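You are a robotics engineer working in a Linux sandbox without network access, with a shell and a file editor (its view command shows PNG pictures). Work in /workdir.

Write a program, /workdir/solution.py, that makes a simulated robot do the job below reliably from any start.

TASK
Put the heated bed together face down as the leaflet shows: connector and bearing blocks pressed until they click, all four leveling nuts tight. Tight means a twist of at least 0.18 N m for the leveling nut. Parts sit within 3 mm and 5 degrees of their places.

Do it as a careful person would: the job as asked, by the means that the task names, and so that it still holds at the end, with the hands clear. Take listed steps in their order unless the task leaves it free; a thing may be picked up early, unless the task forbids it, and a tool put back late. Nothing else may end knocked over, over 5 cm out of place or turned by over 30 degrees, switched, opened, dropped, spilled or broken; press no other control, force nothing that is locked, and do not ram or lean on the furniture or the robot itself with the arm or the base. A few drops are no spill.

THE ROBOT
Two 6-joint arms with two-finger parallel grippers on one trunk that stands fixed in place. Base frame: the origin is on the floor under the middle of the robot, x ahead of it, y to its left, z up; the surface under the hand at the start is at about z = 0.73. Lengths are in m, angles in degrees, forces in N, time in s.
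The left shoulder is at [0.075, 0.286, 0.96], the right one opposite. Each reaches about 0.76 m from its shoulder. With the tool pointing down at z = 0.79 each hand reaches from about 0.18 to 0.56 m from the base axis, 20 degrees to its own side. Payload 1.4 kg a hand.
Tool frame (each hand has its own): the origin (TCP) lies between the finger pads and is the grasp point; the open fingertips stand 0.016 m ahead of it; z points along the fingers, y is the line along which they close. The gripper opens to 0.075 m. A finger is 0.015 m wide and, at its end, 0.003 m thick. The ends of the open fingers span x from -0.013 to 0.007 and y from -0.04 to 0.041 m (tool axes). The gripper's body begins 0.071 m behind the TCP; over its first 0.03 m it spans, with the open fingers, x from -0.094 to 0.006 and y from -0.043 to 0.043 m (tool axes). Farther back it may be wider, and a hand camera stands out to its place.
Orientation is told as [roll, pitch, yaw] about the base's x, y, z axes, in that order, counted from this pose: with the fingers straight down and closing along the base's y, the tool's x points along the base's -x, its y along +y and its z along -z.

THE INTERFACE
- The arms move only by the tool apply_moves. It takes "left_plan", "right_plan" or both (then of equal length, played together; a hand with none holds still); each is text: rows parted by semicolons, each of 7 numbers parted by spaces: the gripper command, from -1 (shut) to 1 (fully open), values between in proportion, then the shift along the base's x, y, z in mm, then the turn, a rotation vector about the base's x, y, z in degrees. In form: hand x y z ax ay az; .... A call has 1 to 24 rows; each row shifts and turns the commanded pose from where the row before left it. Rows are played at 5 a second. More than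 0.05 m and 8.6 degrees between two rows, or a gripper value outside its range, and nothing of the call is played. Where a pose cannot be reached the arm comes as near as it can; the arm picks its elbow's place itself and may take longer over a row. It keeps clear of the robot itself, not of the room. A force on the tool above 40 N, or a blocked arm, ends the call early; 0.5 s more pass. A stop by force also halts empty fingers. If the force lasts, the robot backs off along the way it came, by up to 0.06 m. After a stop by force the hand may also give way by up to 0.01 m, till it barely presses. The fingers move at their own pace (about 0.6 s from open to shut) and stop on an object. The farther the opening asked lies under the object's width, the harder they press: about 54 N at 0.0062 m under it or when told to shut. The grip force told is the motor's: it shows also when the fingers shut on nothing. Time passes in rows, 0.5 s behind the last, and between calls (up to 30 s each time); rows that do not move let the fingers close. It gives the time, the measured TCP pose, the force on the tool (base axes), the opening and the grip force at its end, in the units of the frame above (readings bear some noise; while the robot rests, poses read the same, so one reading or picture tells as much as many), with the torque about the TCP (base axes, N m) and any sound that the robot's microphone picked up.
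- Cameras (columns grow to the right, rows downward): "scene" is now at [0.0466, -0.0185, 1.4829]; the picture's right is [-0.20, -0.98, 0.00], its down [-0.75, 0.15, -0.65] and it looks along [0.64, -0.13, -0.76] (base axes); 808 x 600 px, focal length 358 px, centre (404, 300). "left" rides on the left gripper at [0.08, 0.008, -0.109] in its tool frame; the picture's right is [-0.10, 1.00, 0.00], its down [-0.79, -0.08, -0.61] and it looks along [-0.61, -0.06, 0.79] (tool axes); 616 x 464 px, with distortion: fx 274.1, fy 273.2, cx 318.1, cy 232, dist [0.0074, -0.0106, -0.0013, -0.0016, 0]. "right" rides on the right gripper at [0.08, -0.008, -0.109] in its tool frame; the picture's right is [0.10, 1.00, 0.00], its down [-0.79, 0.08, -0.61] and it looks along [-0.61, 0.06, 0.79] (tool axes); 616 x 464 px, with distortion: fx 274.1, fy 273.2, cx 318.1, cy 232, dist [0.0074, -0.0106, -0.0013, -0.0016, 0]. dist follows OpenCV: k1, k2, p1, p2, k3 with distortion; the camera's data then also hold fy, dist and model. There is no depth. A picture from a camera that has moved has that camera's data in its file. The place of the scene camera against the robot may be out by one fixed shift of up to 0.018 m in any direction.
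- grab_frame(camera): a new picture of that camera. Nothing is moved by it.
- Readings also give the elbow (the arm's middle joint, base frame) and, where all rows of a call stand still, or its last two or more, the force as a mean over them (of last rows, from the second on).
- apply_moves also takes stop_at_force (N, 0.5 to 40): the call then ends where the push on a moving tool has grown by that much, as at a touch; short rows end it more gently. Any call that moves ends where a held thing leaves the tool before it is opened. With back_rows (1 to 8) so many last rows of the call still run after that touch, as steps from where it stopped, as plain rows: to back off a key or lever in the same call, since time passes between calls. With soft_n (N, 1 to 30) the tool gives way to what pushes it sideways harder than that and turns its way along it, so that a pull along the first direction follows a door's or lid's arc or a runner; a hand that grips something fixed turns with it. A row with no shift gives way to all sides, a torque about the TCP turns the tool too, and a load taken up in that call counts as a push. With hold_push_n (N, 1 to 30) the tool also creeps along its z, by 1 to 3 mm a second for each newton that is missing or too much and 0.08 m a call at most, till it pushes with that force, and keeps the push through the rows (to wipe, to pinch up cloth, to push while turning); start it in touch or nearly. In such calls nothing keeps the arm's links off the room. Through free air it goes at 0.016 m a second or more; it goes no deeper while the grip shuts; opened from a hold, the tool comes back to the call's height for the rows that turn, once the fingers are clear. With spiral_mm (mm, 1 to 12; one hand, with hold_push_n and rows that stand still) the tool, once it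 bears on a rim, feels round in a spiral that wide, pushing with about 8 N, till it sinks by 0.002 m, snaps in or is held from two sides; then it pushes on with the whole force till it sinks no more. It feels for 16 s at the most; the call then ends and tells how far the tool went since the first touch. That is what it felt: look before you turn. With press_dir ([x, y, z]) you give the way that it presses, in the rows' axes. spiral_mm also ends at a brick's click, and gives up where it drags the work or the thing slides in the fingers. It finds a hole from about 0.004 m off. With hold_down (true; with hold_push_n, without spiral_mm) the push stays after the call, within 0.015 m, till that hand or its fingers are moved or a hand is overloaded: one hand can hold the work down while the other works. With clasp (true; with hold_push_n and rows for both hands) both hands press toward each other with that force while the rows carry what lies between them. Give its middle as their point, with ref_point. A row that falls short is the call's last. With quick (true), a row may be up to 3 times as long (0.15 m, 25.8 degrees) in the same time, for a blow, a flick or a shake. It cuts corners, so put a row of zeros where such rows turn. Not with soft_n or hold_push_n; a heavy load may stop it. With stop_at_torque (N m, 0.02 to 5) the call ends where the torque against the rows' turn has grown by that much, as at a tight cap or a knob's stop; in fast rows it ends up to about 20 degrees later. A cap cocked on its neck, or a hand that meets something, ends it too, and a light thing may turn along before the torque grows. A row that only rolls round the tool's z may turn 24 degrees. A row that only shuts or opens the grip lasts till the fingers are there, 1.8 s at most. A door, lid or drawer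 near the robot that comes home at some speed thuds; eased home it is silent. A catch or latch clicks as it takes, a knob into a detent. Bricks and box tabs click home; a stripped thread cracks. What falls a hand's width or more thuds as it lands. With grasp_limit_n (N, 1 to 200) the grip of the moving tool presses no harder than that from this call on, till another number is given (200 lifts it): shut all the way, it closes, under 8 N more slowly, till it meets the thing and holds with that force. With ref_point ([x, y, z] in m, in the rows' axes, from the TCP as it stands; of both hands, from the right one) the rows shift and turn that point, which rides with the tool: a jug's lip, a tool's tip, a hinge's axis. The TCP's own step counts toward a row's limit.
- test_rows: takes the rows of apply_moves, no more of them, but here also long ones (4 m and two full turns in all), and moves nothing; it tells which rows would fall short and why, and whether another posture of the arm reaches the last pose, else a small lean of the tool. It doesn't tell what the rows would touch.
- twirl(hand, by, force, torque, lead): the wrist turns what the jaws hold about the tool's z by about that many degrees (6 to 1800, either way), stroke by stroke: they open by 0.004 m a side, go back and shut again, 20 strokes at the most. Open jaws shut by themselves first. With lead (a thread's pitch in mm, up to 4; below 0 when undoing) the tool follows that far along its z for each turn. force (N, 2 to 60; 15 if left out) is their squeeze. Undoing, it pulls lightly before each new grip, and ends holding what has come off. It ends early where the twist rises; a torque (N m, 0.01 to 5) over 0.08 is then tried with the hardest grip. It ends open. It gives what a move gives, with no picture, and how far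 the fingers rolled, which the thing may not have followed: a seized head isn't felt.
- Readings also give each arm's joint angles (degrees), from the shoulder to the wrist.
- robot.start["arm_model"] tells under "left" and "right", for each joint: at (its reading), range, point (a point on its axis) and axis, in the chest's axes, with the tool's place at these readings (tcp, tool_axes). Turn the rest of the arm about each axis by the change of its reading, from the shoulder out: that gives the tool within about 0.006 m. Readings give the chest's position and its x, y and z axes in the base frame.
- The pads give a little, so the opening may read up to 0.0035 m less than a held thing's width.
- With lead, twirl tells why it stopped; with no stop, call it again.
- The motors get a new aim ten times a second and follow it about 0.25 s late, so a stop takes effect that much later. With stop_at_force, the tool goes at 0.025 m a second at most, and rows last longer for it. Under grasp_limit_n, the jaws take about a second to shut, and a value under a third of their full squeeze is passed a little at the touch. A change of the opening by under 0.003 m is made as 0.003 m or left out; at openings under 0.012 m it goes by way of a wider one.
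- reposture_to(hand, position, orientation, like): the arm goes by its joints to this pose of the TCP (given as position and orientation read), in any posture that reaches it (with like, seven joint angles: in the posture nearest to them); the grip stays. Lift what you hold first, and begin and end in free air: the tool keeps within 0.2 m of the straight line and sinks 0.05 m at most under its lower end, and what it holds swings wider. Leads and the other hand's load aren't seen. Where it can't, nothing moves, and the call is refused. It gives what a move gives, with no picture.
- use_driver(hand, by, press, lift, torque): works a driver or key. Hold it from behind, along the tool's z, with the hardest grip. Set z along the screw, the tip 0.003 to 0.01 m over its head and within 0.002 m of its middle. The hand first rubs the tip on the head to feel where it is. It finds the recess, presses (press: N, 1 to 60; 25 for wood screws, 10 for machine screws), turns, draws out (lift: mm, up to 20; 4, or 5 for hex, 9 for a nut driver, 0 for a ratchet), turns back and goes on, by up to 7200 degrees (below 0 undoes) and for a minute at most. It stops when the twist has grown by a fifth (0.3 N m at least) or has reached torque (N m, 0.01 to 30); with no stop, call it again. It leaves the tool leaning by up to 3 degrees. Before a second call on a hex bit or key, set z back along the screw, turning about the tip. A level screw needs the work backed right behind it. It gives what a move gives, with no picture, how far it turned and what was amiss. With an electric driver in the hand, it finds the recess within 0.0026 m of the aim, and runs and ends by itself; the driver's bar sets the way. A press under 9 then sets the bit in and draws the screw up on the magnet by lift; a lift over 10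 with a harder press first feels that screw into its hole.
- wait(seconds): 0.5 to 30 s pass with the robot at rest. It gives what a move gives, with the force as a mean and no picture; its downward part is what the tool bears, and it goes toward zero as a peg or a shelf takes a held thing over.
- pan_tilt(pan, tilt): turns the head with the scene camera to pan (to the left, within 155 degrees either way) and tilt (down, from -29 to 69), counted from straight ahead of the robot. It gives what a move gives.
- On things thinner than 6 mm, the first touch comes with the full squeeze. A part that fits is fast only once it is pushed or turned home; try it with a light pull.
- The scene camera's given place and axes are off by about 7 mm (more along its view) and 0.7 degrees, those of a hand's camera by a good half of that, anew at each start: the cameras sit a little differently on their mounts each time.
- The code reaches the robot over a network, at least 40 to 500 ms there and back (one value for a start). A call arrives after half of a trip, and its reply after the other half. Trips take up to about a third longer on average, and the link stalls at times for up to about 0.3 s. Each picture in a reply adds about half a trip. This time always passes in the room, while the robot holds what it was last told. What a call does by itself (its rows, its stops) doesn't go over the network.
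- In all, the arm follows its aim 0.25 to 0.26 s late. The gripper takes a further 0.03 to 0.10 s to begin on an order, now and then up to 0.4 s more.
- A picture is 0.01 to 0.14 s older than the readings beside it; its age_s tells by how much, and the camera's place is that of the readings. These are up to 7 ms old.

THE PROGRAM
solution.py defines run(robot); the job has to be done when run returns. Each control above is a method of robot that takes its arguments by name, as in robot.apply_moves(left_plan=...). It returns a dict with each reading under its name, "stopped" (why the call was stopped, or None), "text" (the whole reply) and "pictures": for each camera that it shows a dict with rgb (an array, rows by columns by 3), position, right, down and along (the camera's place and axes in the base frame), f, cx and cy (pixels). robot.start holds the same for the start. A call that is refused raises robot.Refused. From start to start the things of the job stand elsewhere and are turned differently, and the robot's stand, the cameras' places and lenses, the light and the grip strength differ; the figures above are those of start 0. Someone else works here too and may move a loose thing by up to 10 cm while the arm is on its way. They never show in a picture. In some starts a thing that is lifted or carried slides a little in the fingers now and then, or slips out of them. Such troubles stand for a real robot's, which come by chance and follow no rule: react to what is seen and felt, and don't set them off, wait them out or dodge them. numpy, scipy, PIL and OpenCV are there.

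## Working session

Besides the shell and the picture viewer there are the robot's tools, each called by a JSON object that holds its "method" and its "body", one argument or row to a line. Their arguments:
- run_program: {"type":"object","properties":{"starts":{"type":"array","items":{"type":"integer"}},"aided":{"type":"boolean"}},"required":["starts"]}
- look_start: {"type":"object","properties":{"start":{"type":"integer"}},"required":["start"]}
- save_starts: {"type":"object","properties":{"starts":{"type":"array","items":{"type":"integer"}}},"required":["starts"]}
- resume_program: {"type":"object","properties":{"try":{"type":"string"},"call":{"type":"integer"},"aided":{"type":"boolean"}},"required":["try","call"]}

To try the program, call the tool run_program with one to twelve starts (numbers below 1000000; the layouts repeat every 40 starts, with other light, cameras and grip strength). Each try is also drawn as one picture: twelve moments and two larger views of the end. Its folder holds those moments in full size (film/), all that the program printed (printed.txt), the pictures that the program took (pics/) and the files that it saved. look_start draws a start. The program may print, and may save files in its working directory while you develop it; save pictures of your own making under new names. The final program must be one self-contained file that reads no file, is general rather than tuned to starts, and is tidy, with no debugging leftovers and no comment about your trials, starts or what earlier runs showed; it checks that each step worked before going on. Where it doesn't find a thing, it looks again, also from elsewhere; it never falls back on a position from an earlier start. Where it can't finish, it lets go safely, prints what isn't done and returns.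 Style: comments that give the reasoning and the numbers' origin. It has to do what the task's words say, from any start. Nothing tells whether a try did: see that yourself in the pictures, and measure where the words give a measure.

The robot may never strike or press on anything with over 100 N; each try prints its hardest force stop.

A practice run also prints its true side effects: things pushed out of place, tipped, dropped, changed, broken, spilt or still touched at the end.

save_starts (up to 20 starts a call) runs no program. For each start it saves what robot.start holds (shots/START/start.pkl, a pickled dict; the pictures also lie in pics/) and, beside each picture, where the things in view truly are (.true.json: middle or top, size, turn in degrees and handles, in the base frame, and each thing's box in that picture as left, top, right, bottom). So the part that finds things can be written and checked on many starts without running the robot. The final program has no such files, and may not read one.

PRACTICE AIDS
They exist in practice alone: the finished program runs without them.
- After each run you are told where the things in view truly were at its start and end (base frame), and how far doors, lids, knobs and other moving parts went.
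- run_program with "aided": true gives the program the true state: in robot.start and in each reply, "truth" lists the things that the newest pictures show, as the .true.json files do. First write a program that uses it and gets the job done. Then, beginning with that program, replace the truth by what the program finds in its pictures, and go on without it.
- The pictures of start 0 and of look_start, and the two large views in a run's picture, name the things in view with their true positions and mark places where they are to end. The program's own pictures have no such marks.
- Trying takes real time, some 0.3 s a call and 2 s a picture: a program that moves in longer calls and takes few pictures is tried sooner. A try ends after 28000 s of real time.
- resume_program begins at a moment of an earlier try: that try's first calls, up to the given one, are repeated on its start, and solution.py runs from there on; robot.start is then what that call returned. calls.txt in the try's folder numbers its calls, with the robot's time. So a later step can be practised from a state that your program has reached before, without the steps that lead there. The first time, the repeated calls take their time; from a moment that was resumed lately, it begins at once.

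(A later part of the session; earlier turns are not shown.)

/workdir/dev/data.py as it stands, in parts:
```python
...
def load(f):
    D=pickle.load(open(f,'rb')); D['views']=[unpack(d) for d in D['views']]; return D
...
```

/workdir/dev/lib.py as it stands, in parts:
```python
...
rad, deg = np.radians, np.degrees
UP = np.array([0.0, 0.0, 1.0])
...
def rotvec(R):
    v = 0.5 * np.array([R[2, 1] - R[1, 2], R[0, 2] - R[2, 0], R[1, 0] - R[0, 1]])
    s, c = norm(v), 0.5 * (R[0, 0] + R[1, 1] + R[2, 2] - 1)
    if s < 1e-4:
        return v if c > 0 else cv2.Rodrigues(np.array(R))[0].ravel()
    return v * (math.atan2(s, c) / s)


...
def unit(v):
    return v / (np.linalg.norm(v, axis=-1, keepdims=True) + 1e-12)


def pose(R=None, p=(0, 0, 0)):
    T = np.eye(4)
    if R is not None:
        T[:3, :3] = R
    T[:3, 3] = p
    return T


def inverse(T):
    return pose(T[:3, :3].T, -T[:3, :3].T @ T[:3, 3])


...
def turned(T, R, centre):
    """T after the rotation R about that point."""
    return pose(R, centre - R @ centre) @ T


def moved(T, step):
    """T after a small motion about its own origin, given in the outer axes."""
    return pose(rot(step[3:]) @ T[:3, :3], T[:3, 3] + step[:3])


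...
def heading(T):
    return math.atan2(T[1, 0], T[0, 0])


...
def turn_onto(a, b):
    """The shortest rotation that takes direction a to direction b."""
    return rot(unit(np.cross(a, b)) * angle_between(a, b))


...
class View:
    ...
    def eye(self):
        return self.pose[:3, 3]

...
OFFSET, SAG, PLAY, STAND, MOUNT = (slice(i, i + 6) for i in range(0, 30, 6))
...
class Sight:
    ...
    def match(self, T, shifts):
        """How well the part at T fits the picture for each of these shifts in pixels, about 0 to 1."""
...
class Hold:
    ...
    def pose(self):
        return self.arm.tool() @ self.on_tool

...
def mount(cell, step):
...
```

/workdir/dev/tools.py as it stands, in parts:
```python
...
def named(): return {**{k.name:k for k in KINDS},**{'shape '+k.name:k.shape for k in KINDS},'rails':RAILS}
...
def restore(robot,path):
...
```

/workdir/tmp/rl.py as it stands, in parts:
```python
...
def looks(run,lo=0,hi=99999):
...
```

View /workdir/tmp/m.jpg

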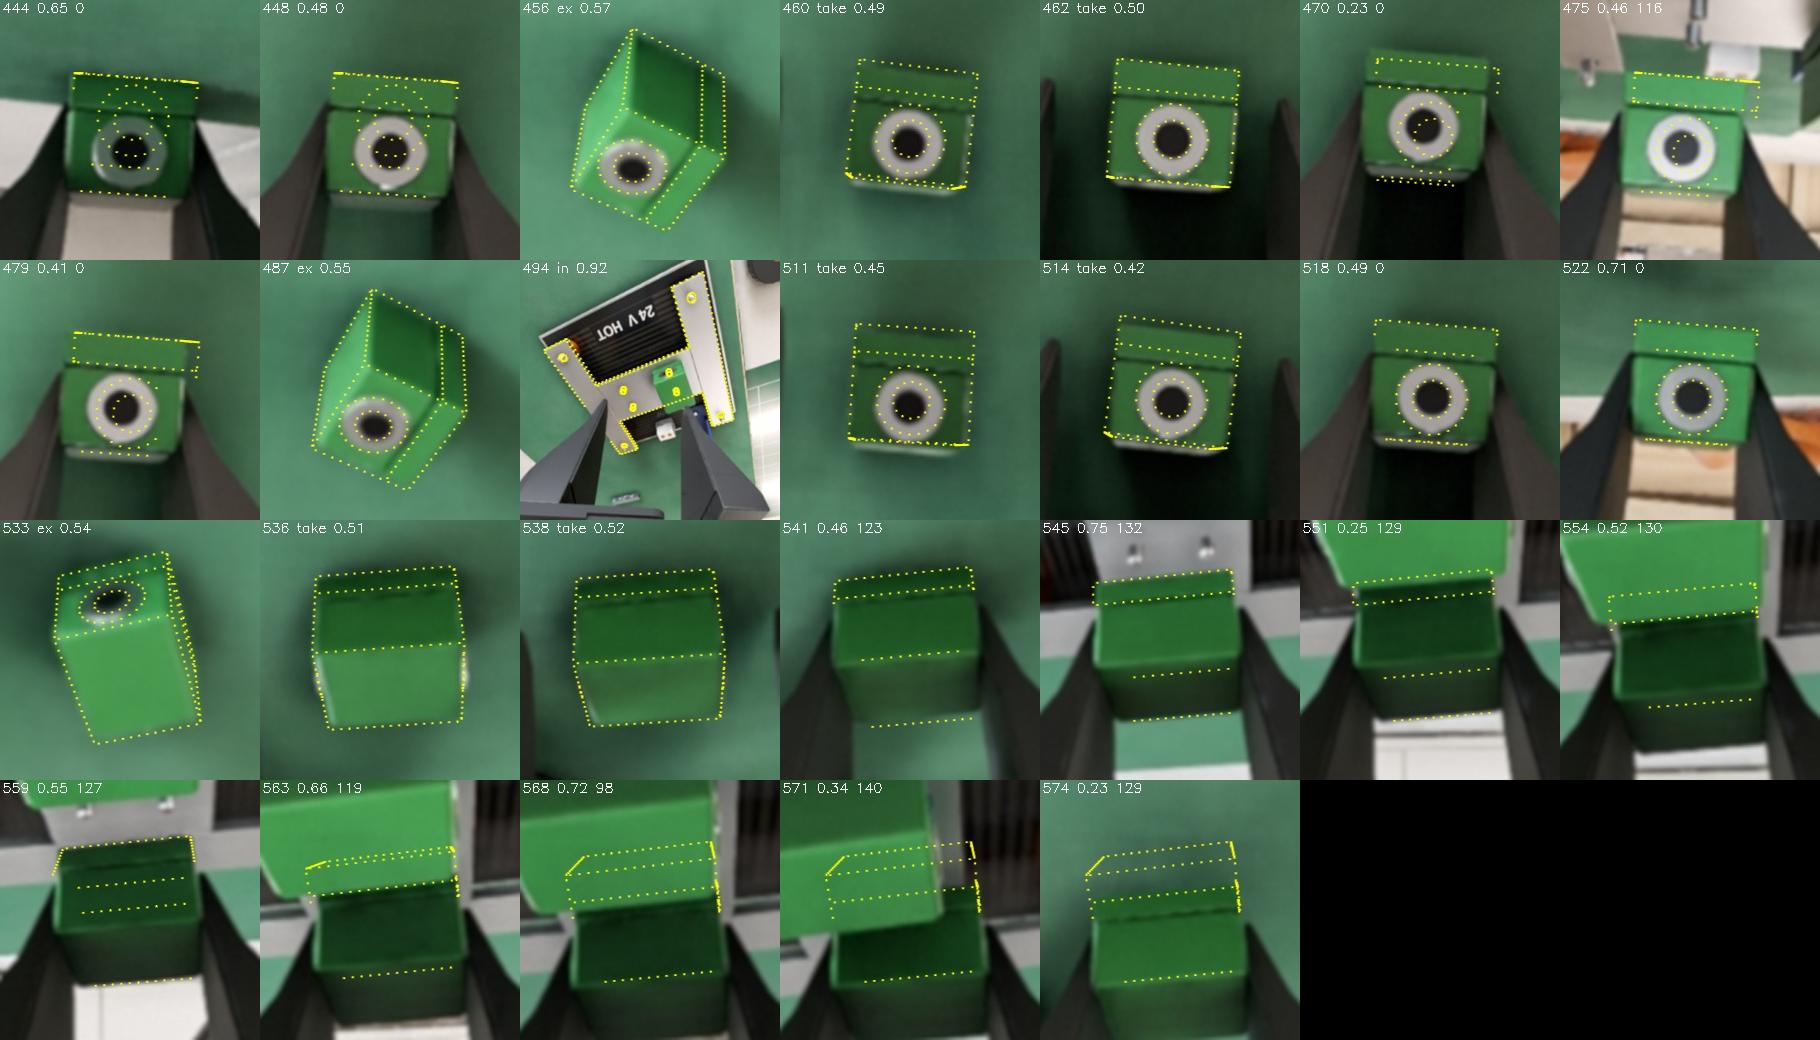

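```bash
cd /workdir; for r in runs/027_start{8,39,33,4,21} runs/026_* runs/025_*; do echo "--- $r"; awk '/^=====/{k=$3" "$4" "$5} /slid\?/{print k, "|", $0; getline; print "      ", $0}' $r/log.txt | cut -c1-170; done 2>/dev/null | head -120
```

```text
--- runs/027_start8
connector cost 8.07 |    slid? 0.53 0.62 [ 0.3 -0.3  1.1 -1.2 -1.1 -0.5]
          look 0.53 54  moved [0. 0. 0. 0. 0. 0.] #230 TRUE-mine [-0.2  1.1  1.7] tilt 6 yaw -2
connector final cost |    slid? 0.34 0.46 [-8.7 -0.4 -3.6  0.9 34.  -2.3]
          look 0.34 87 S moved [0. 0. 0. 0. 0. 0.] #266 TRUE-mine [ 0.2  0.1 -0. ] tilt 6 yaw 0
connector final cost |    slid? 0.33 0.39 [-7.4 -0.6 -3.4  0.2 28.5 -1.4]
          look 0.33 87 S moved [0. 0. 0. 0. 0. 0.] #269 TRUE-mine [ 0.2 -0.1 -0.5] tilt 6 yaw 1
short spacer final |    slid? 0.59 0.78 [-0.3  0.4 -1.   2.8  2.9 -0. ]
          look 0.78 137  moved [-0.5  0.1 -1.   0.1  4.  -0. ] #326 TRUE-mine [ 0.1 -0.   0.7] tilt 0 yaw -0
tall spacer final |    slid? 0.56 0.62 [-0.3  0.2 -0.1  0.4  1.6  0. ]
          look 0.56 94 S moved [0. 0. 0. 0. 0. 0.] #433 TRUE-mine [-1.1 -0.4  0.8] tilt 1 yaw -0
leveling nut final |    slid? 0.77 0.87 [-0.2 -0.1  0.3 -0.6  1.3  0. ]
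          look 0.77 62  moved [0. 0. 0. 0. 0. 0.] #556 TRUE-mine [-1.4 -0.8  1.4] tilt 0 yaw 0
--- runs/027_start39
connector cost 8.47 |    slid? 0.5 0.62 [-0.8  1.2 -0.2  4.8  3.   0.2]
          look 0.5 0  moved [ 0.6  0.3  0.7  0.3 -2.3 -0.2] #205 TRUE-mine [-1.3  0.   0.4] tilt 5 yaw -2
connector cost 10.31 |    slid? 0.71 0.77 [ 0.8  1.3  0.3  5.8 -2.3 -1.2]
          look 0.71 30  moved [-0.  -0.  -0.2  0.7  0.2 -0. ] #262 TRUE-mine [ 0.8 -0.2  1.9] tilt 12 yaw -0
tall spacer final |    slid? 0.51 0.68 [  5.4  -3.3  -7.2 -12.3 -28.6   0.9]
          look 0.68 120  moved [  6.2  -0.7  -7.2  -0.4 -31.2  -0.1] #416 TRUE-mine [0. 3. 9.] tilt 2 yaw -0
tall spacer final |    slid? 0.67 0.74 [ 0.   0.3 -0.2  0.6  0.8 -0. ]
          look 0.67 117  moved [0. 0. 0. 0. 0. 0.] #471 TRUE-mine [0.6 1.2 1.6] tilt 2 yaw 0
--- runs/027_start33
short spacer final |    slid? 0.51 0.66 [-0.9 -0.1 -1.4 -4.1  5.4 -0. ]
          look 0.66 141  moved [-0.9  0.4 -1.4 -0.6  6.7  0. ] #263 TRUE-mine [0.8 1.  0.6] tilt 1 yaw 0
short spacer final |    slid? 0.63 0.71 [-1.2 -0.5  1.  -5.1  8.   0.3]
          look 0.63 132 S moved [0. 0. 0. 0. 0. 0.] #281 TRUE-mine [-1.1 -0.1  1.8] tilt 6 yaw 0
tall spacer final |    slid? 0.52 0.57 [  3.3  -1.3  -0.8  -8.  -14.8  -0.3]
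          look 0.52 135  moved [0. 0. 0. 0. 0. 0.] #298 TRUE-mine [-0.8  0.7  1. ] tilt 2 yaw 0
tall spacer final |    slid? 0.58 0.67 [  2.7  -2.3  -1.  -11.7 -12.8   0.1]
          look 0.58 139  moved [0. 0. 0. 0. 0. 0.] #356 TRUE-mine [-0.1 -0.3  0.5] tilt 0 yaw -0
tall spacer final |    slid? 0.66 0.72 [-4.4  4.1  5.3 20.7 22.6 -0.6]
          look 0.66 94 S moved [0. 0. 0. 0. 0. 0.] #368 TRUE-mine [-0.9  0.2  2.1] tilt 1 yaw 0
bearing block cost |    slid? 0.38 0.65 [ 4.5  0.8 -5.7 -3.1 19.  -0.2]
          look 0.65 0  moved [ 4.6  0.5 -5.9 -0.5 19.1  0.3] #444 TRUE-mine [-2.6  2.7  5.6] tilt 0 yaw -0
bearing block final |    slid? 0.23 0.31 [-0.1  0.1  8.5  1.8 -0.3  0.2]
          look 0.23 0  moved [-0.  -0.2  0.1 -0.1  0.2  0.2] #470 TRUE-mine [ 1.   2.6 -0.7] tilt 90 yaw 0
bearing block final |    slid? 0.2 0.46 [  0.2  -3.4  -4.8 -14.2  -1.    0.2]
          look 0.46 116  moved [-3.4 -0.1 -4.8 -0.6 14.2  0.1] #475 TRUE-mine [1.  1.9 4.1] tilt 1 yaw 0
bearing block final |    slid? 0.54 0.75 [-3.  -0.4  0.3 -0.3 12.8 -0.1]
          look 0.75 132  moved [-3.1 -0.3  0.2 -0.  12.8 -0. ] #545 TRUE-mine [0.1 0.4 0.4] tilt 4 yaw 0
bearing block final |    slid? 0.25 0.36 [ 2.1  0.1 -1.1  0.2 -8.4  0.3]
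          look 0.25 129  moved [0. 0. 0. 0. 0. 0.] #551 TRUE-mine [-0.3  0.4  0.4] tilt 9 yaw 0
bearing block final |    slid? 0.21 0.52 [-6.4 -0.3 -6.7 -0.5 27.3 -0.3]
          look 0.52 130  moved [-6.4 -0.  -6.7  0.2 27.3  0.1] #554 TRUE-mine [0.9 1.2 8.2] tilt 9 yaw 1
bearing block final |    slid? 0.15 0.55 [-5.  -0.  10.4 -1.2 26.   1. ]
          look 0.55 127  moved [-5.  -0.1 10.4 -0.5 26.   1.5] #559 TRUE-mine [0.7 1.  1.7] tilt 12 yaw -0
bearing block final |    slid? 0.3 0.66 [  2.6   0.1 -12.    0.1 -14.8   0.1]
          look 0.66 119 S moved [  2.6  -0.1 -12.   -0.1 -14.8   0.2] #563 TRUE-mine [ 0.9  0.3 11. ] tilt 12 yaw -2
bearing block final |    slid? 0.53 0.72 [-1.3  0.1 -3.1 -0.2  7.1  0.2]
          look 0.72 98 S moved [-1.4  0.4 -3.1 -0.   7.2  0.2] #568 TRUE-mine [ 0.7  0.1 16.5] tilt 12 yaw -2
bearing block final |    slid? 0.23 0.36 [  3.1  -1.5   2.2  -9.7 -17.8  -1. ]
          look 0.23 129  moved [0. 0. 0. 0. 0. 0.] #574 TRUE-mine [ 1.7 -1.7 16.8] tilt 1 yaw -1
--- runs/027_start4
connector cost 9.57 |    slid? 0.67 0.73 [-0.7 -0.7 -0.3 -0.4  4.4 -0.1]
          look 0.67 50  moved [0. 0. 0. 0. 0. 0.] #331 TRUE-mine [-1.6 -1.1  1.3] tilt 13 yaw 0
connector final cost |    slid? 0.56 0.69 [-8.5 -1.6 -4.1 -2.9 34.2 -0.3]
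          look 0.69 86  moved [-8.6 -0.8 -4.1  0.2 34.3 -0.3] #361 TRUE-mine [2.9 1.7 5.9] tilt 2 yaw 2
short spacer final |    slid? 0.7 0.77 [-0.2  0.5 -0.4  3.3  2.2 -0. ]
          look 0.7 133  moved [0. 0. 0. 0. 0. 0.] #482 TRUE-mine [-0.1 -0.   1.5] tilt 0 yaw -0
tall spacer cost |    slid? 0.55 0.78 [-0.1  0.7 -0.1  3.7  0.1 -0.1]
          look 0.78 41  moved [-0.7  0.1 -0.1  0.8  3.6 -0.2] #571 TRUE-mine [0.3 1.5 1.3] tilt 11 yaw -0
--- runs/027_start21
tall spacer final |    slid? 0.68 0.76 [0.1 0.7 0.  1.7 0.6 0. ]
          look 0.68 94 S moved [0. 0. 0. 0. 0. 0.] #319 TRUE-mine [-0.4  0.9  1.6] tilt 3 yaw -0
--- runs/026_start8
connector cost 8.08 |    slid? 0.52 0.64 [ 0.2 -0.1  1.2 -1.1 -0.1 -0.2]
          look 0.52 45  moved [0. 0. 0. 0. 0. 0.] #243 TRUE-mine [1.  1.2 1.2] tilt 5 yaw -1
--- runs/025_start21
connector cost 8.86 |    slid? 0.1 0.38 [ 0.4 -0.7  7.9  4.1 -8.9 -0.2]
          look 0.38 44  moved [ 0.2 -0.5  8.5  1.  -9.9 -0.1] #208 TRUE-mine [ 0.9  0.7 -5.4] tilt 90 yaw 0
connector cost 8.14 |    slid? 0.13 0.18 [ 0.   0.1  1.2  2.3 -2.8  0.1]
          look 0.18 71  moved [ 0.2  0.   1.9 -0.1 -5.1  0.1] #293 TRUE-mine [-1.6 -2.4  0.7] tilt 88 yaw 0
--- runs/025_start33
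tall spacer 2.35 |    slid? 0.32 0.57 [-0.2 -0.5  1.8  1.   0.1  0. ]
          look 0.57 0  moved [-0.1  0.   3.   0.3  0.6  0. ] #123 TRUE-mine [ 0.6 -3.6 -2.5] tilt 0 yaw -0
tall spacer 2.35 |    slid? 0.46 0.52 [ 0.1 -0.5 -0.1 -2.4 -0.7  0. ]
          look 0.46 59  moved [ 0.2 -0.   0.1  0.  -1.  -0. ] #126 TRUE-mine [ 0.9 -4.7 -2.9] tilt 1 yaw 0
strain relief final |    slid? 0.5 0.57 [ 0.1  2.3 -8.9 14.5 -1.6  0. ]
          look 0.5 81 S moved [ 0.  -0.   0.1 -0.  -0.4 -0.1] #522 TRUE-mine [0.1 0.4 1.4] tilt 4 yaw -1
connector cost 8.35 |    slid? 0.67 0.76 [ 0.2 -1.7  4.9 -7.4  0.  -0.3]
          look 0.67 0  moved [-0.6  0.1  0.6 -0.1  2.1  0.1] #543 TRUE-mine [ 1.3 -3.6  2.7] tilt 6 yaw -1
connector final cost |    slid? 0.22 0.28 [ 1.5  0.1  1.5 -0.1 -5.7  0.8]
          look 0.22 142  moved [-0.1 -0.  -0.1 -0.   0.5 -0.1] #568 TRUE-mine [ 0.  -0.1  1.1] tilt 0 yaw 0
connector final cost |    slid? 0.23 0.27 [-1.3  1.1 -7.4 -0.   5.1 -0.6]
          look 0.23 120  moved [-0.1 -0.2 -0.  -0.   0.4  0.2] #576 TRUE-mine [ 0.6 -0.6  0. ] tilt 1 yaw -1
connector final cost |    slid? 0.26 0.34 [-2.6  0.3 -5.1 -1.3  9.9  0.8]
          look 0.34 133  moved [-2.5  0.2 -5.  -1.   9.4  0.3] #603 TRUE-mine [ 0.9 -0.8  5.6] tilt 3 yaw -1
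connector final cost |    slid? 0.2 0.25 [-2.7 -0.5 -9.4 -1.1 10.4  0. ]
          look 0.2 136  moved [ 0.1 -0.2  0.4 -0.2 -0.5  0.3] #612 TRUE-mine [ 0.3 -0.5  5.8] tilt 3 yaw -2
connector final cost |    slid? 0.2 0.25 [-2.2 -0.3 -8.1 -0.8  8.6  0.8]
          look 0.2 136  moved [ 0.1 -0.3  0.2 -0.5 -0.2  0.2] #621 TRUE-mine [ 0.7 -0.5  5.4] tilt 3 yaw -1
connector final cost |    slid? 0.22 0.49 [  2.6   0.1   5.    0.4 -10.1  -0.2]
          look 0.49 0  moved [  2.6   0.1   5.    0.2 -10.2  -0.2] #624 TRUE-mine [-1.4 -3.3  0.4] tilt 1 yaw -0
--- runs/025_start39
bearing block 2.1 |    slid? 0.5 0.63 [-3.3 -1.8  0.6 -7.4 13.7 -0.1]
          look 0.5 105  moved [-0.  -0.2  0.3 -0.   0.1 -0.2] #122 TRUE-mine [-1.   0.  -0.7] tilt 1 yaw 2
connector cost 8.72 |    slid? 0.3 0.46 [-0.8  1.1  1.1  4.7  2.5  0.7]
          look 0.46 0  moved [-1.5 -0.2  0.6  0.9  5.9  0.3] #214 TRUE-mine [ 0.4 -1.7  1.1] tilt 3 yaw -2
connector final cost |    slid? 0.21 0.25 [-5.   1.2 -5.6  3.6 19.4  1.8]
          look 0.21 86  moved [-0.1 -0.  -0.1 -0.2  0.5 -0. ] #774 TRUE-mine [-0.1  0.5  0.8] tilt 7 yaw 1
connector final cost |    slid? 0.2 0.24 [-4.6  0.8 -6.6  1.5 17.6  2.2]
          look 0.2 87  moved [-0.4 -0.1 -0.4 -0.2  1.4 -0.1] #792 TRUE-mine [0.2 0.3 0.7] tilt 8 yaw 1
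connector final cost |    slid? 0.21 0.26 [-5.5  0.7 -4.9  2.9 21.4  1.1]
          look 0.21 87  moved [-0.4  0.1 -0.3  0.   1.6  0. ] #801 TRUE-mine [-0.6  0.2  0.6] tilt 8 yaw 0
connector final cost |    slid? 0.19 0.26 [-6.7  0.6 -3.9  2.9 25.6  2.8]
          look 0.26 86  moved [-6.4 -0.6 -3.6 -0.7 24.7  0.8] #807 TRUE-mine [ 1.6 -0.2  5.5] tilt 8 yaw -1
connector final cost |    slid? 0.16 0.36 [-4.4 -0.1 -0.5  3.4 17.9  1. ]
          look 0.36 83  moved [-4.2 -0.8 -0.1  0.9 17.8 -1. ] #816 TRUE-mine [3.3 0.9 6.5] tilt 11 yaw -0
connector final cost |    slid? 0.25 0.45 [-1.2 -0.7 -5.4 -0.   5.2  1.6]
          look 0.45 82  moved [-1.4 -0.8 -4.6 -0.6  6.4  1.2] #834 TRUE-mine [ 2.8  1.  12.1] tilt 14 yaw -1
connector final cost |    slid? 0.12 0.27 [-0.3  0.   4.6  0.3  1.6  0.3]
          look 0.27 87 S moved [-0.2  0.3  4.2  0.   1.1  0.1] #843 TRUE-mine [3.2 1.4 8.8] tilt 12 yaw -1
connector final cost |    slid? 0.11 0.3 [ 1.7 -0.   1.1 -0.4 -8.1 -0.2]
          look 0.3 88  moved [ 1.5  0.8  1.6  0.9 -7.1 -0.4] #846 TRUE-mine [ 3.4 -0.   6.6] tilt 11 yaw -1
connector final cost |    slid? 0.2 0.46 [-1.7 -0.  -8.2  0.3  7.7  1.3]
          look 0.46 79  moved [-1.8 -0.3 -8.  -0.9  8.4  1. ] #855 TRUE-mine [ 3.4  0.3 16.1] tilt 15 yaw -2
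connector final cost |    slid? 0.15 0.33 [-3.3  1.3 -5.3  4.5 18.1  0.1]
          look 0.33 77  moved [-3.5 -0.1 -4.6  0.  18.7  0.6] #864 TRUE-mine [ 4.5 -0.1 22.7] tilt 16 yaw -2
connector final cost |    slid? 0.05 0.42 [  2.6  -0.  -10.9  -2.6 -13.   -0.2]
```

```bash
cd /workdir; cat tmp/rl.py; for r in runs/027_start{8,39,33,4,21}; do echo "--- $r"; awk '/^=====/{k=$3" "$4} /^  shut/{getline; if ($1=="slid?") getline; print k, "|", $0}' $r/log.txt | cut -c1-150; done | sort -k1,2 -s | head -130
```

```text
"""loading of runs: views with poses"""
import sys,glob,json,pickle,os
sys.path.insert(0,'/workdir/dev')
src=''.join(open(f).read() for f in sorted(glob.glob('/workdir/src/*.py')))
exec(''.join(l for l in src.splitlines(True) if not l.rstrip().endswith('#D'))); exec(open('/workdir/dev/tools.py').read())
def P(*a,file='log'):
    if file=='log': print(*[round(float(x),2) if isinstance(x,(float,np.floating)) else x for x in a])
def pic_files(run):
    calls=[int(l.split()[0]) for l in open(f'/workdir/runs/{run}/calls.txt') if 'grab_frame' in l]
    fs=sorted(glob.glob(f'/workdir/runs/{run}/pics/*.png'),key=lambda f:int(os.path.basename(f).split('_')[0])); fs=[f for f in fs if not os.path.basename(f).startswith('000')]
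    return dict(zip(calls[-len(fs):],fs))
def read_view(f):
    p=json.load(open(f[:-4]+'.json')); p['rgb']=cv2.imread(f)[...,::-1].copy(); return View(p)
def looks(run,lo=0,hi=99999):
    fs=pic_files(run); f=open(f'/workdir/runs/{run}/looks.pkl','rb')
    while True:
        try: n,name,kind,T,vp,tool,op,side=pickle.load(f)
        except EOFError: return
        if lo<=n<=hi and n in fs:
            v=read_view(fs[n]); v.pose,v.tool,v.opening,v.call,v.name,v.kind,v.T=vp,tool,op,n,name,named()[kind],T
            for s in (1,-1): v.cover(apply(tool,finger(op,s)*MM),3)
            yield v
--- runs/027_start21
--- runs/027_start33
--- runs/027_start39
--- runs/027_start4
--- runs/027_start8
bearing block |    look 0.61 40  moved [-0.2 -1.3 -0.  -1.2  1.1 -0.4] #471 TRUE-mine [0.5 2.3 1. ] tilt 1 yaw 2
bearing block |    look 0.69 0  moved [-0.2 -1.5  0.2 -0.6  1.1 -1.9] #520 TRUE-mine [0.7 2.1 0.9] tilt 0 yaw 1
bearing block |    look 0.66 83  moved [ 0.1 -0.2 -0.2 -0.3 -0.6 -0.7] #120 TRUE-mine [-0.6  0.4  1.2] tilt 0 yaw 2
bearing block |    look 0.64 134  moved [-0.5  0.1  0.4 -0.9  2.  -2. ] #540 TRUE-mine [-1.3  0.2  1.2] tilt 1 yaw 1
bearing block |    look 0.55 0  moved [-0.2 -1.1 -0.9 -0.4  0.8 -0.4] #570 TRUE-mine [-2.9  3.   1.9] tilt 0 yaw -0
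bearing block |    look 0.66 0  moved [ 0.1 -0.4  0.   0.2 -0.3 -2. ] #411 TRUE-mine [-0.6 -1.2 -0.2] tilt 0 yaw 1
bearing block |    look 0.65 0  moved [ 4.6  0.5 -5.9 -0.5 19.1  0.3] #444 TRUE-mine [-2.6  2.7  5.6] tilt 0 yaw -0
bearing block |    look 0.23 0  moved [-0.  -0.2  0.1 -0.1  0.2  0.2] #470 TRUE-mine [ 1.   2.6 -0.7] tilt 90 yaw 0
bearing block |    look 0.49 0  moved [-0.  -1.3 -1.  -0.3  2.2  2.4] #518 TRUE-mine [ 1.8  0.7 -1.7] tilt 90 yaw -0
bearing block |    look 0.46 123  moved [ 0.6  0.1  0.6  0.2 -2.4  2.9] #541 TRUE-mine [-0.8 -0.4 -0.5] tilt 0 yaw 1
bearing block |    look 0.69 55  moved [-0.3 -0.5 -1.9  0.5  0.8  0.6] #622 TRUE-mine [-1.9 -1.5  1.5] tilt 0 yaw 0
bearing block |    look 0.55 98  moved [ 0.   0.1 -0.1  0.1  0.2 -0.9] #649 TRUE-mine [-4.  -1.9 -1. ] tilt 0 yaw 2
bearing block |    look 0.75 0  moved [ 0.  -0.7 -1.4 -0.1  1.5 -1. ] #674 TRUE-mine [-1.6  1.7  1.9] tilt 90 yaw 0
bearing block |    look 0.46 0  moved [-0.6  0.1 -0.4 -0.2  2.3  0.4] #700 TRUE-mine [-0.8  0.1  2.5] tilt 0 yaw -0
bearing block |    look 0.65 104  moved [-0.3  2.  -1.5 -0.3  1.2 -1. ] #766 TRUE-mine [-0.5 -1.3  3.1] tilt 0 yaw 1
bearing block |    look 0.63 59  moved [-0.2 -0.5 -0.1 -0.8  1.2 -1.2] #416 TRUE-mine [0.7 0.9 1.1] tilt 0 yaw 1
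carriage final |    look 0.79 0  moved [-0.   0.   0.   0.  -0.   0.1] #446 TRUE-mine [-0.4  1.4  1.6] tilt 0 yaw 0
carriage final |    look 0.68 0  moved [-0.1  0.  -0.1 -0.1  0.  -0. ] #494 TRUE-mine [ 1.9 -0.   1. ] tilt 0 yaw -0
carriage final |    look 0.74 0  moved [-0.  -0.2  0.2 -0.2 -0.1 -0.1] #382 TRUE-mine [-1.1 -0.   0.4] tilt 0 yaw 0
carriage final |    look 0.88 0  moved [-0.5 -0.2 -0.3 -0.9 -0.1 -0.2] #619 TRUE-mine [ 1.2 -0.7  1.5] tilt 0 yaw 0
carriage final |    look 0.69 0  moved [ 0.7 -0.4  0.4 -0.1  1.4 -0.2] #387 TRUE-mine [-1.1  1.1  0.2] tilt 0 yaw 1
connector cost |    look 0.68 0  moved [-0.   0.   0.9 -0.3  1.3  1. ] #201 TRUE-mine [ 0.9 -0.2  0.5] tilt 90 yaw -1
connector cost |    look 0.79 0  moved [-0.  -0.2 -0.4  1.8  1.2  0.9] #226 TRUE-mine [1.6 1.5 2. ] tilt 90 yaw -0
connector cost |    look 0.76 0  moved [-0.6  0.8  1.3  1.8  2.3  1.1] #201 TRUE-mine [ 1.4 -1.5 -0.3] tilt 90 yaw 0
connector cost |    look 0.62 85  moved [ 0.1 -0.9  0.1 -0.1 -0.5  1. ] #258 TRUE-mine [-1.  -0.4  0.1] tilt 90 yaw -1
connector cost |    look 0.75 0  moved [-0.  -2.  -0.5 -0.3  0.5 -3.1] #199 TRUE-mine [0.9 1.6 1.9] tilt 90 yaw 2
connector cost |    look 0.65 53  moved [-0.1 -0.2  0.2 -1.   1.7  0.6] #244 TRUE-mine [-0.8 -0.9  1.5] tilt 90 yaw -1
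connector cost |    look 0.96 0  moved [-0.2 -0.1 -0.7  1.  -1.7 -0.6] #269 TRUE-mine [-2.  -1.   1.1] tilt 90 yaw 0
connector cost |    look 0.78 38  moved [ 0.   0.1 -0.2 -0.5 -1.   4. ] #327 TRUE-mine [ 2.3 -0.9  0.9] tilt 90 yaw -4
connector cost |    look 0.75 98  moved [-0.1  0.4 -0.5  0.1 -0.2 -0.4] #410 TRUE-mine [-0.8 -0.5  1.2] tilt 90 yaw 1
connector cost |    look 0.71 0  moved [-0.1 -0.7 -0.   0.2  1.9  0. ] #179 TRUE-mine [ 1.6 -1.7  0.3] tilt 90 yaw -2
connector final |    look 0.61 57  moved [ 0.2 -0.2  1.1 -0.6 -0.5 -0.3] #251 TRUE-mine [ 0.4 -0.  -0.2] tilt 1 yaw -0
connector final |    look 0.81 55  moved [-0.   0.2 -0.1 -0.1  0.1 -0.9] #284 TRUE-mine [0.4 0.4 0.3] tilt 0 yaw 0
connector final |    look 0.79 0  moved [ 0.  -0.8 -0.2  0.7 -0.1  1. ] #223 TRUE-mine [ 0.8 -0.7  0.1] tilt 0 yaw -0
connector final |    look 0.71 78  moved [ 0.4  0.2  0.7 -0.2 -1.3 -1.5] #357 TRUE-mine [-0.5 -0.9  0.6] tilt 0 yaw 2
connector final |    look 0.55 43  moved [ 0.1  0.1  0.3 -1.4 -0.5 -1.8] #440 TRUE-mine [ 1.6 -1.1 -0.1] tilt 1 yaw 2
connector final |    look 0.79 0  moved [ 0.  -0.6  0.1  0.6 -0.1  0.4] #204 TRUE-mine [ 1.5 -0.5  0.8] tilt 1 yaw -1
leveling nut |    look 0.63 54  moved [ 0.  -0.3 -0.  -0.8 -0.1  0. ] #553 TRUE-mine [0.5 0.2 1.6] tilt 0 yaw 0
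leveling nut |    look 0.8 0  moved [-0.1 -0.1  0.3  0.1  0.6 -0. ] #736 TRUE-mine [ 0.5 -1.1 -0.1] tilt 0 yaw -0
leveling nut |    look 0.72 0  moved [ 0.1  0.4  0.7 -0.8 -0.3  1.4] #941 TRUE-mine [-3.1 -0.1 -0.3] tilt 40 yaw 0
leveling nut |    look 0.67 0  moved [-0.  -0.4  0.1 -0.8  0.1 -0.1] #1130 TRUE-mine [-2.1  1.8  1.4] tilt 0 yaw -0
leveling nut |    look 0.67 0  moved [ 0.  -0.1  0.6 -0.6  0.  -0. ] #1538 TRUE-mine [-0.3  0.6 -0.7] tilt 0 yaw -0
leveling nut |    look 0.68 40  moved [-0.  -1.6  0.6  0.   0.1 -0. ] #607 TRUE-mine [-1.4  0.6  1.4] tilt 0 yaw 0
leveling nut |    look 0.73 37  moved [ 0.1 -0.4 -0.3 -0.4 -1.   0.9] #876 TRUE-mine [-0.7  0.9  0.5] tilt 39 yaw 0
leveling nut |    look 0.76 0  moved [-0.1  0.7 -0.1  0.2  0.3 -0.1] #1123 TRUE-mine [-1.3  1.9  0.2] tilt 0 yaw -0
leveling nut |    look 0.65 0  moved [ 0.1  0.7 -0.1 -0.1 -0.3 -0. ] #1364 TRUE-mine [2.  2.3 0.6] tilt 0 yaw -0
leveling nut |    look 0.69 0  moved [-0.1 -1.1  0.1 -0.6  0.4  0. ] #666 TRUE-mine [ 0.8 -1.7  2.5] tilt 0 yaw -0
leveling nut |    look 0.64 39  moved [-0.  -0.   0.2 -0.6  0.   0. ] #838 TRUE-mine [ 0.1 -0.4  0.9] tilt 0 yaw -0
leveling nut |    look 0.6 47  moved [ 0.1  0.1  0.3 -0.1 -0.3  0. ] #1034 TRUE-mine [-1.1 -0.9  1.1] tilt 0 yaw 0
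leveling nut |    look 0.66 0  moved [ 0.1  1.2 -0.3  0.5 -0.4 -0. ] #1257 TRUE-mine [ 2.1  3.9 -0.3] tilt 0 yaw -0
leveling nut |    look 0.75 72  moved [-0.2 -0.3  0.1 -1.   1.6 -0.2] #124 TRUE-mine [-0.6 -0.4  1.3] tilt 0 yaw 0
leveling nut |    look 0.7 0  moved [-0.1  0.9 -0.1 -0.3  0.6  0.1] #803 TRUE-mine [-0.4 -1.   0.4] tilt 0 yaw -0
short spacer |    look 0.62 0  moved [ 0.   0.9  0.5 -0.2  0.1  0. ] #323 TRUE-mine [-1.  -0.2  0.6] tilt 0 yaw 0
short spacer |    look 0.59 0  moved [-0.1 -1.4  0.  -0.1  0.6  0.1] #319 TRUE-mine [0.8 1.6 2. ] tilt 0 yaw 0
short spacer |    look 0.46 0  moved [ 0.  -0.2  1.1  0.2  0.3 -0.1] #260 TRUE-mine [-0.2  0.1 -1.3] tilt 0 yaw 0
short spacer |    look 0.58 0  moved [ 0.  -0.3  0.4 -0.1 -0.  -0. ] #479 TRUE-mine [ 1.1 -0.6  0.9] tilt 0 yaw 0
short spacer |    look 0.65 0  moved [-0.2  0.2  0.4  0.2  2.1  0. ] #250 TRUE-mine [-3.2 -0.6  0.1] tilt 0 yaw -0
strain relief |    look 0.7 0  moved [-0.1 -1.2  1.2 -0.5  0.3  0.4] #140 TRUE-mine [0.3 0.7 0.2] tilt 0 yaw -1
strain relief |    look 0.69 0  moved [-1.1 -2.7  0.2  0.9  0.4  2.7] #164 TRUE-mine [ 2.3 -0.5  0.9] tilt 0 yaw -3
strain relief |    look 0.72 0  moved [ 0.5  0.8 -0.3  0.5  0.4  1.4] #165 TRUE-mine [ 0.5  0.7 -0. ] tilt 0 yaw -1
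strain relief |    look 0.77 60  moved [-0.2  0.7 -1.8 -1.6 -0.  -1.2] #173 TRUE-mine [-1.9 -0.   2.1] tilt 17 yaw 1
strain relief |    look 0.79 48  moved [-0.4 -1.7  0.3  2.  -0.4  1.4] #199 TRUE-mine [-2.6 -2.3  1.1] tilt 1 yaw -1
strain relief |    look 0.74 0  moved [ 0.3  0.   0.6 -0.2  0.3  1. ] #143 TRUE-mine [ 2.  -0.6  0.3] tilt 0 yaw -2
tall spacer |    look 0.71 61  moved [ 0.  -0.1  0.4  1.5  0.1 -0. ] #354 TRUE-mine [-0.5 -1.5  1.1] tilt 1 yaw -0
tall spacer |    look 0.61 61  moved [-0.1  0.5  0.4  0.5  0.6  0. ] #387 TRUE-mine [-0.2 -1.2  0.5] tilt 0 yaw 0
tall spacer |    look 0.47 99  moved [-0.   1.   0.8 -0.3  0.3  0. ] #420 TRUE-mine [-1.2 -0.6  0.3] tilt 1 yaw -0
tall spacer |    look 0.63 78  moved [-0.2  0.2  0.2  0.9  0.8  0.1] #348 TRUE-mine [1.4 0.3 0.5] tilt 1 yaw -0
tall spacer |    look 0.5 95  moved [ 0.1  0.5  1.5 -0.5 -0.4 -0. ] #379 TRUE-mine [ 2.6 -0.5 -1. ] tilt 1 yaw -0
tall spacer |    look 0.45 0  moved [ 0.  -0.3  0.2  1.1 -0.1  0. ] #413 TRUE-mine [2.8 0.1 0.1] tilt 1 yaw -0
tall spacer |    look 0.57 0  moved [-0.2 -0.6  0.7  2.3  1.1  0.3] #468 TRUE-mine [1.7 1.2 0.5] tilt 0 yaw 0
tall spacer |    look 0.6 80  moved [ 0.  -1.3  0.3 -0.   0.1  0. ] #124 TRUE-mine [-0.3 -1.6  0.6] tilt 0 yaw -0
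tall spacer |    look 0.48 74  moved [-0.2 -0.4  0.8 -1.   1.  -0.1] #295 TRUE-mine [-1.   0.5  1.2] tilt 2 yaw -0
tall spacer |    look 0.63 53  moved [-0.1 -0.7  0.6 -1.4  0.5  0.1] #325 TRUE-mine [-2.1 -2.4  0.6] tilt 0 yaw 0
tall spacer |    look 0.48 26  moved [-0.1 -0.6  0.3  0.1  0.3  0. ] #353 TRUE-mine [-1.6 -0.  -0. ] tilt 0 yaw 0
tall spacer |    look 0.54 34  moved [-0.1 -0.6  0.5 -0.6  0.6  0. ] #505 TRUE-mine [-0.3 -0.1  0.9] tilt 0 yaw 0
tall spacer |    look 0.56 85  moved [-0.2  0.9 -0.2  1.6  1.1  0.2] #533 TRUE-mine [ 0.  -0.7  1.1] tilt 0 yaw -0
tall spacer |    look 0.8 0  moved [-0.1  0.2 -0.2  0.  -1.3  0.8] #567 TRUE-mine [ 1.1 -0.3  1. ] tilt 90 yaw -0
tall spacer |    look 0.63 77  moved [ 0.1  0.   0.2 -0.3 -0.1  0.1] #593 TRUE-mine [-0.4  0.1  0.5] tilt 1 yaw -0
tall spacer |    look 0.62 113  moved [ 0.2 -0.9  0.  -0.1 -0.8  0.1] #275 TRUE-mine [-1.5 -0.   1. ] tilt 0 yaw 0
tall spacer |    look 0.66 73  moved [-0.2 -1.   0.1 -2.   1.  -0.4] #305 TRUE-mine [-0.4  0.5  0.2] tilt 1 yaw 0
tall spacer |    look 0.54 0  moved [-0.  -0.8  1.2 -1.6  0.3 -0.2] #334 TRUE-mine [-0.  -1.5 -0.9] tilt 0 yaw -0
```

```bash
cd /workdir; cat > tmp/t50.py <<'EOF'
exec(open('/workdir/tmp/rl.py').read())
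np.set_printoptions(precision=1,suppress=True)
for run in ['027_start%d'%s for s in (8,39,33,4,21)]:
    tr={}
    for l in open(f'/workdir/runs/{run}/log.txt'):
        m=re.match(r'   look (\S+) (\S+) (S?) ?moved .*#(\d+) TRUE-mine \[(.*)\] tilt (\d+) yaw (\S+)',l)
        if m: tr[int(m[4])]=(m[2],m[3],np.array(m[5].split(),float),int(m[6]),float(m[7]))
    f=open(f'/workdir/runs/{run}/looks.pkl','rb'); seqs=[]; last=None
    st=restore(None,glob.glob(f'/workdir/runs/{run}/c07*.pkl')[0])
    while True:
        try: n,name,kind,T,vp,tool,op,side=pickle.load(f)
        except EOFError: break
        if name.startswith('take'): last=None
        if n not in tr or not named()[kind].period or name[0] not in '0123456789': continue
        if last is None: seqs.append([kind,n,side,op,[]]); last=1
        on,S,d,tilt,yaw=tr[n]
        if on in('0','None') or tilt>20: continue
        arm=st.arms[side]; tl=vp@inverse(arm.mount@moved(np.eye(4),arm.errors[MOUNT]))
        y=tl[:3,1]; ax=max((s*T[:3,i] for i in (0,1) for s in (1,-1)),key=lambda a:a@y)
        R=turn_onto(ax,y); Ta=turned(T,R,T[:3,3])
        dy=deg((heading(Ta)-heading(T)+np.pi)%(2*np.pi)-np.pi)
        seqs[-1][4].append((yaw,yaw-dy,deg(rotvec(R))@unit(np.cross(y,UP)),(inverse(tl)@T@pose(p=named()[kind].shape.centre))[1,3]*1e3))
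    for kind,n,side,op,a in seqs:
        if len(a)>1: print(run,kind,n,side,round(op*1e3),len(a),'yaw err: picture, pads | lean diff | y off',np.mean(a,0))
EOF
OMP_NUM_THREADS=1 timeout 200 python3 -u tmp/t50.py
```

```text
027_start8 strain relief 140 left 17 14 yaw err: picture, pads | lean diff | y off [-0.2 -0.1 -0.1 10.7]
027_start8 connector 251 left 17 9 yaw err: picture, pads | lean diff | y off [0.3 0.5 1.5 0.6]
027_start8 carriage 446 left 43 3 yaw err: picture, pads | lean diff | y off [ 0.  -0.1 -0.1  0.2]
027_start8 bearing block 471 right 25 9 yaw err: picture, pads | lean diff | y off [ 2.7  0.6 -0.5 -0.8]
027_start8 bearing block 520 right 25 3 yaw err: picture, pads | lean diff | y off [ 1.  -0.   0.5 -0. ]
027_start39 bearing block 120 right 25 2 yaw err: picture, pads | lean diff | y off [ 2.   0.1  0.8 -0.3]
027_start39 strain relief 164 left 17 8 yaw err: picture, pads | lean diff | y off [-2.5  0.3 -2.1  9.6]
027_start39 connector 284 right 17 9 yaw err: picture, pads | lean diff | y off [ 0.1 -0.4  0.1 -0.1]
027_start39 carriage 494 left 43 5 yaw err: picture, pads | lean diff | y off [-0.6 -0.6  0.1 -0.5]
027_start39 bearing block 540 right 25 5 yaw err: picture, pads | lean diff | y off [ 1.  -1.   0.4 -0.6]
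027_start39 bearing block 570 right 25 4 yaw err: picture, pads | lean diff | y off [ 0.  -0.7  0.1  0. ]
027_start33 strain relief 165 left 17 7 yaw err: picture, pads | lean diff | y off [ -1.    0.4  -2.2 -10.1]
027_start33 connector 223 left 17 8 yaw err: picture, pads | lean diff | y off [ 0.   0.6 -0.6 -0.3]
027_start33 carriage 382 left 44 3 yaw err: picture, pads | lean diff | y off [ 0.   0.1  0.  -0.3]
027_start33 bearing block 411 right 25 4 yaw err: picture, pads | lean diff | y off [ 1.   0.4  0.2 -0.3]
027_start33 bearing block 541 left 32 9 yaw err: picture, pads | lean diff | y off [-0.7  1.3 -0.3 -0.4]
027_start33 bearing block 622 left 25 8 yaw err: picture, pads | lean diff | y off [-0.4  0.5 -0.3 -0.3]
027_start4 strain relief 199 left 17 9 yaw err: picture, pads | lean diff | y off [-1.4 -0.3 -1.9 10.2]
027_start4 connector 357 left 17 3 yaw err: picture, pads | lean diff | y off [ 2.   0.2  0.4 -0.3]
027_start4 connector 440 left 11 10 yaw err: picture, pads | lean diff | y off [ 1.9 -0.4  1.3 -0.1]
027_start4 carriage 619 left 44 3 yaw err: picture, pads | lean diff | y off [ 0.  -0.7  0.5 -0. ]
027_start4 bearing block 700 left 32 3 yaw err: picture, pads | lean diff | y off [-0.3 -0.  -0.6  0.1]
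027_start4 bearing block 766 right 25 5 yaw err: picture, pads | lean diff | y off [ 0.8  0.   1.  -0.4]
027_start21 strain relief 143 left 17 7 yaw err: picture, pads | lean diff | y off [ -1.4  -0.   -2.2 -10.2]
027_start21 connector 204 left 11 9 yaw err: picture, pads | lean diff | y off [-1.  -0.1 -0.6 -0.3]
027_start21 carriage 387 left 44 4 yaw err: picture, pads | lean diff | y off [ 0.2 -0.4  0.6 -0.2]
027_start21 bearing block 416 right 25 56 yaw err: picture, pads | lean diff | y off [ 1.5  0.4  1.3 -0.5]
```

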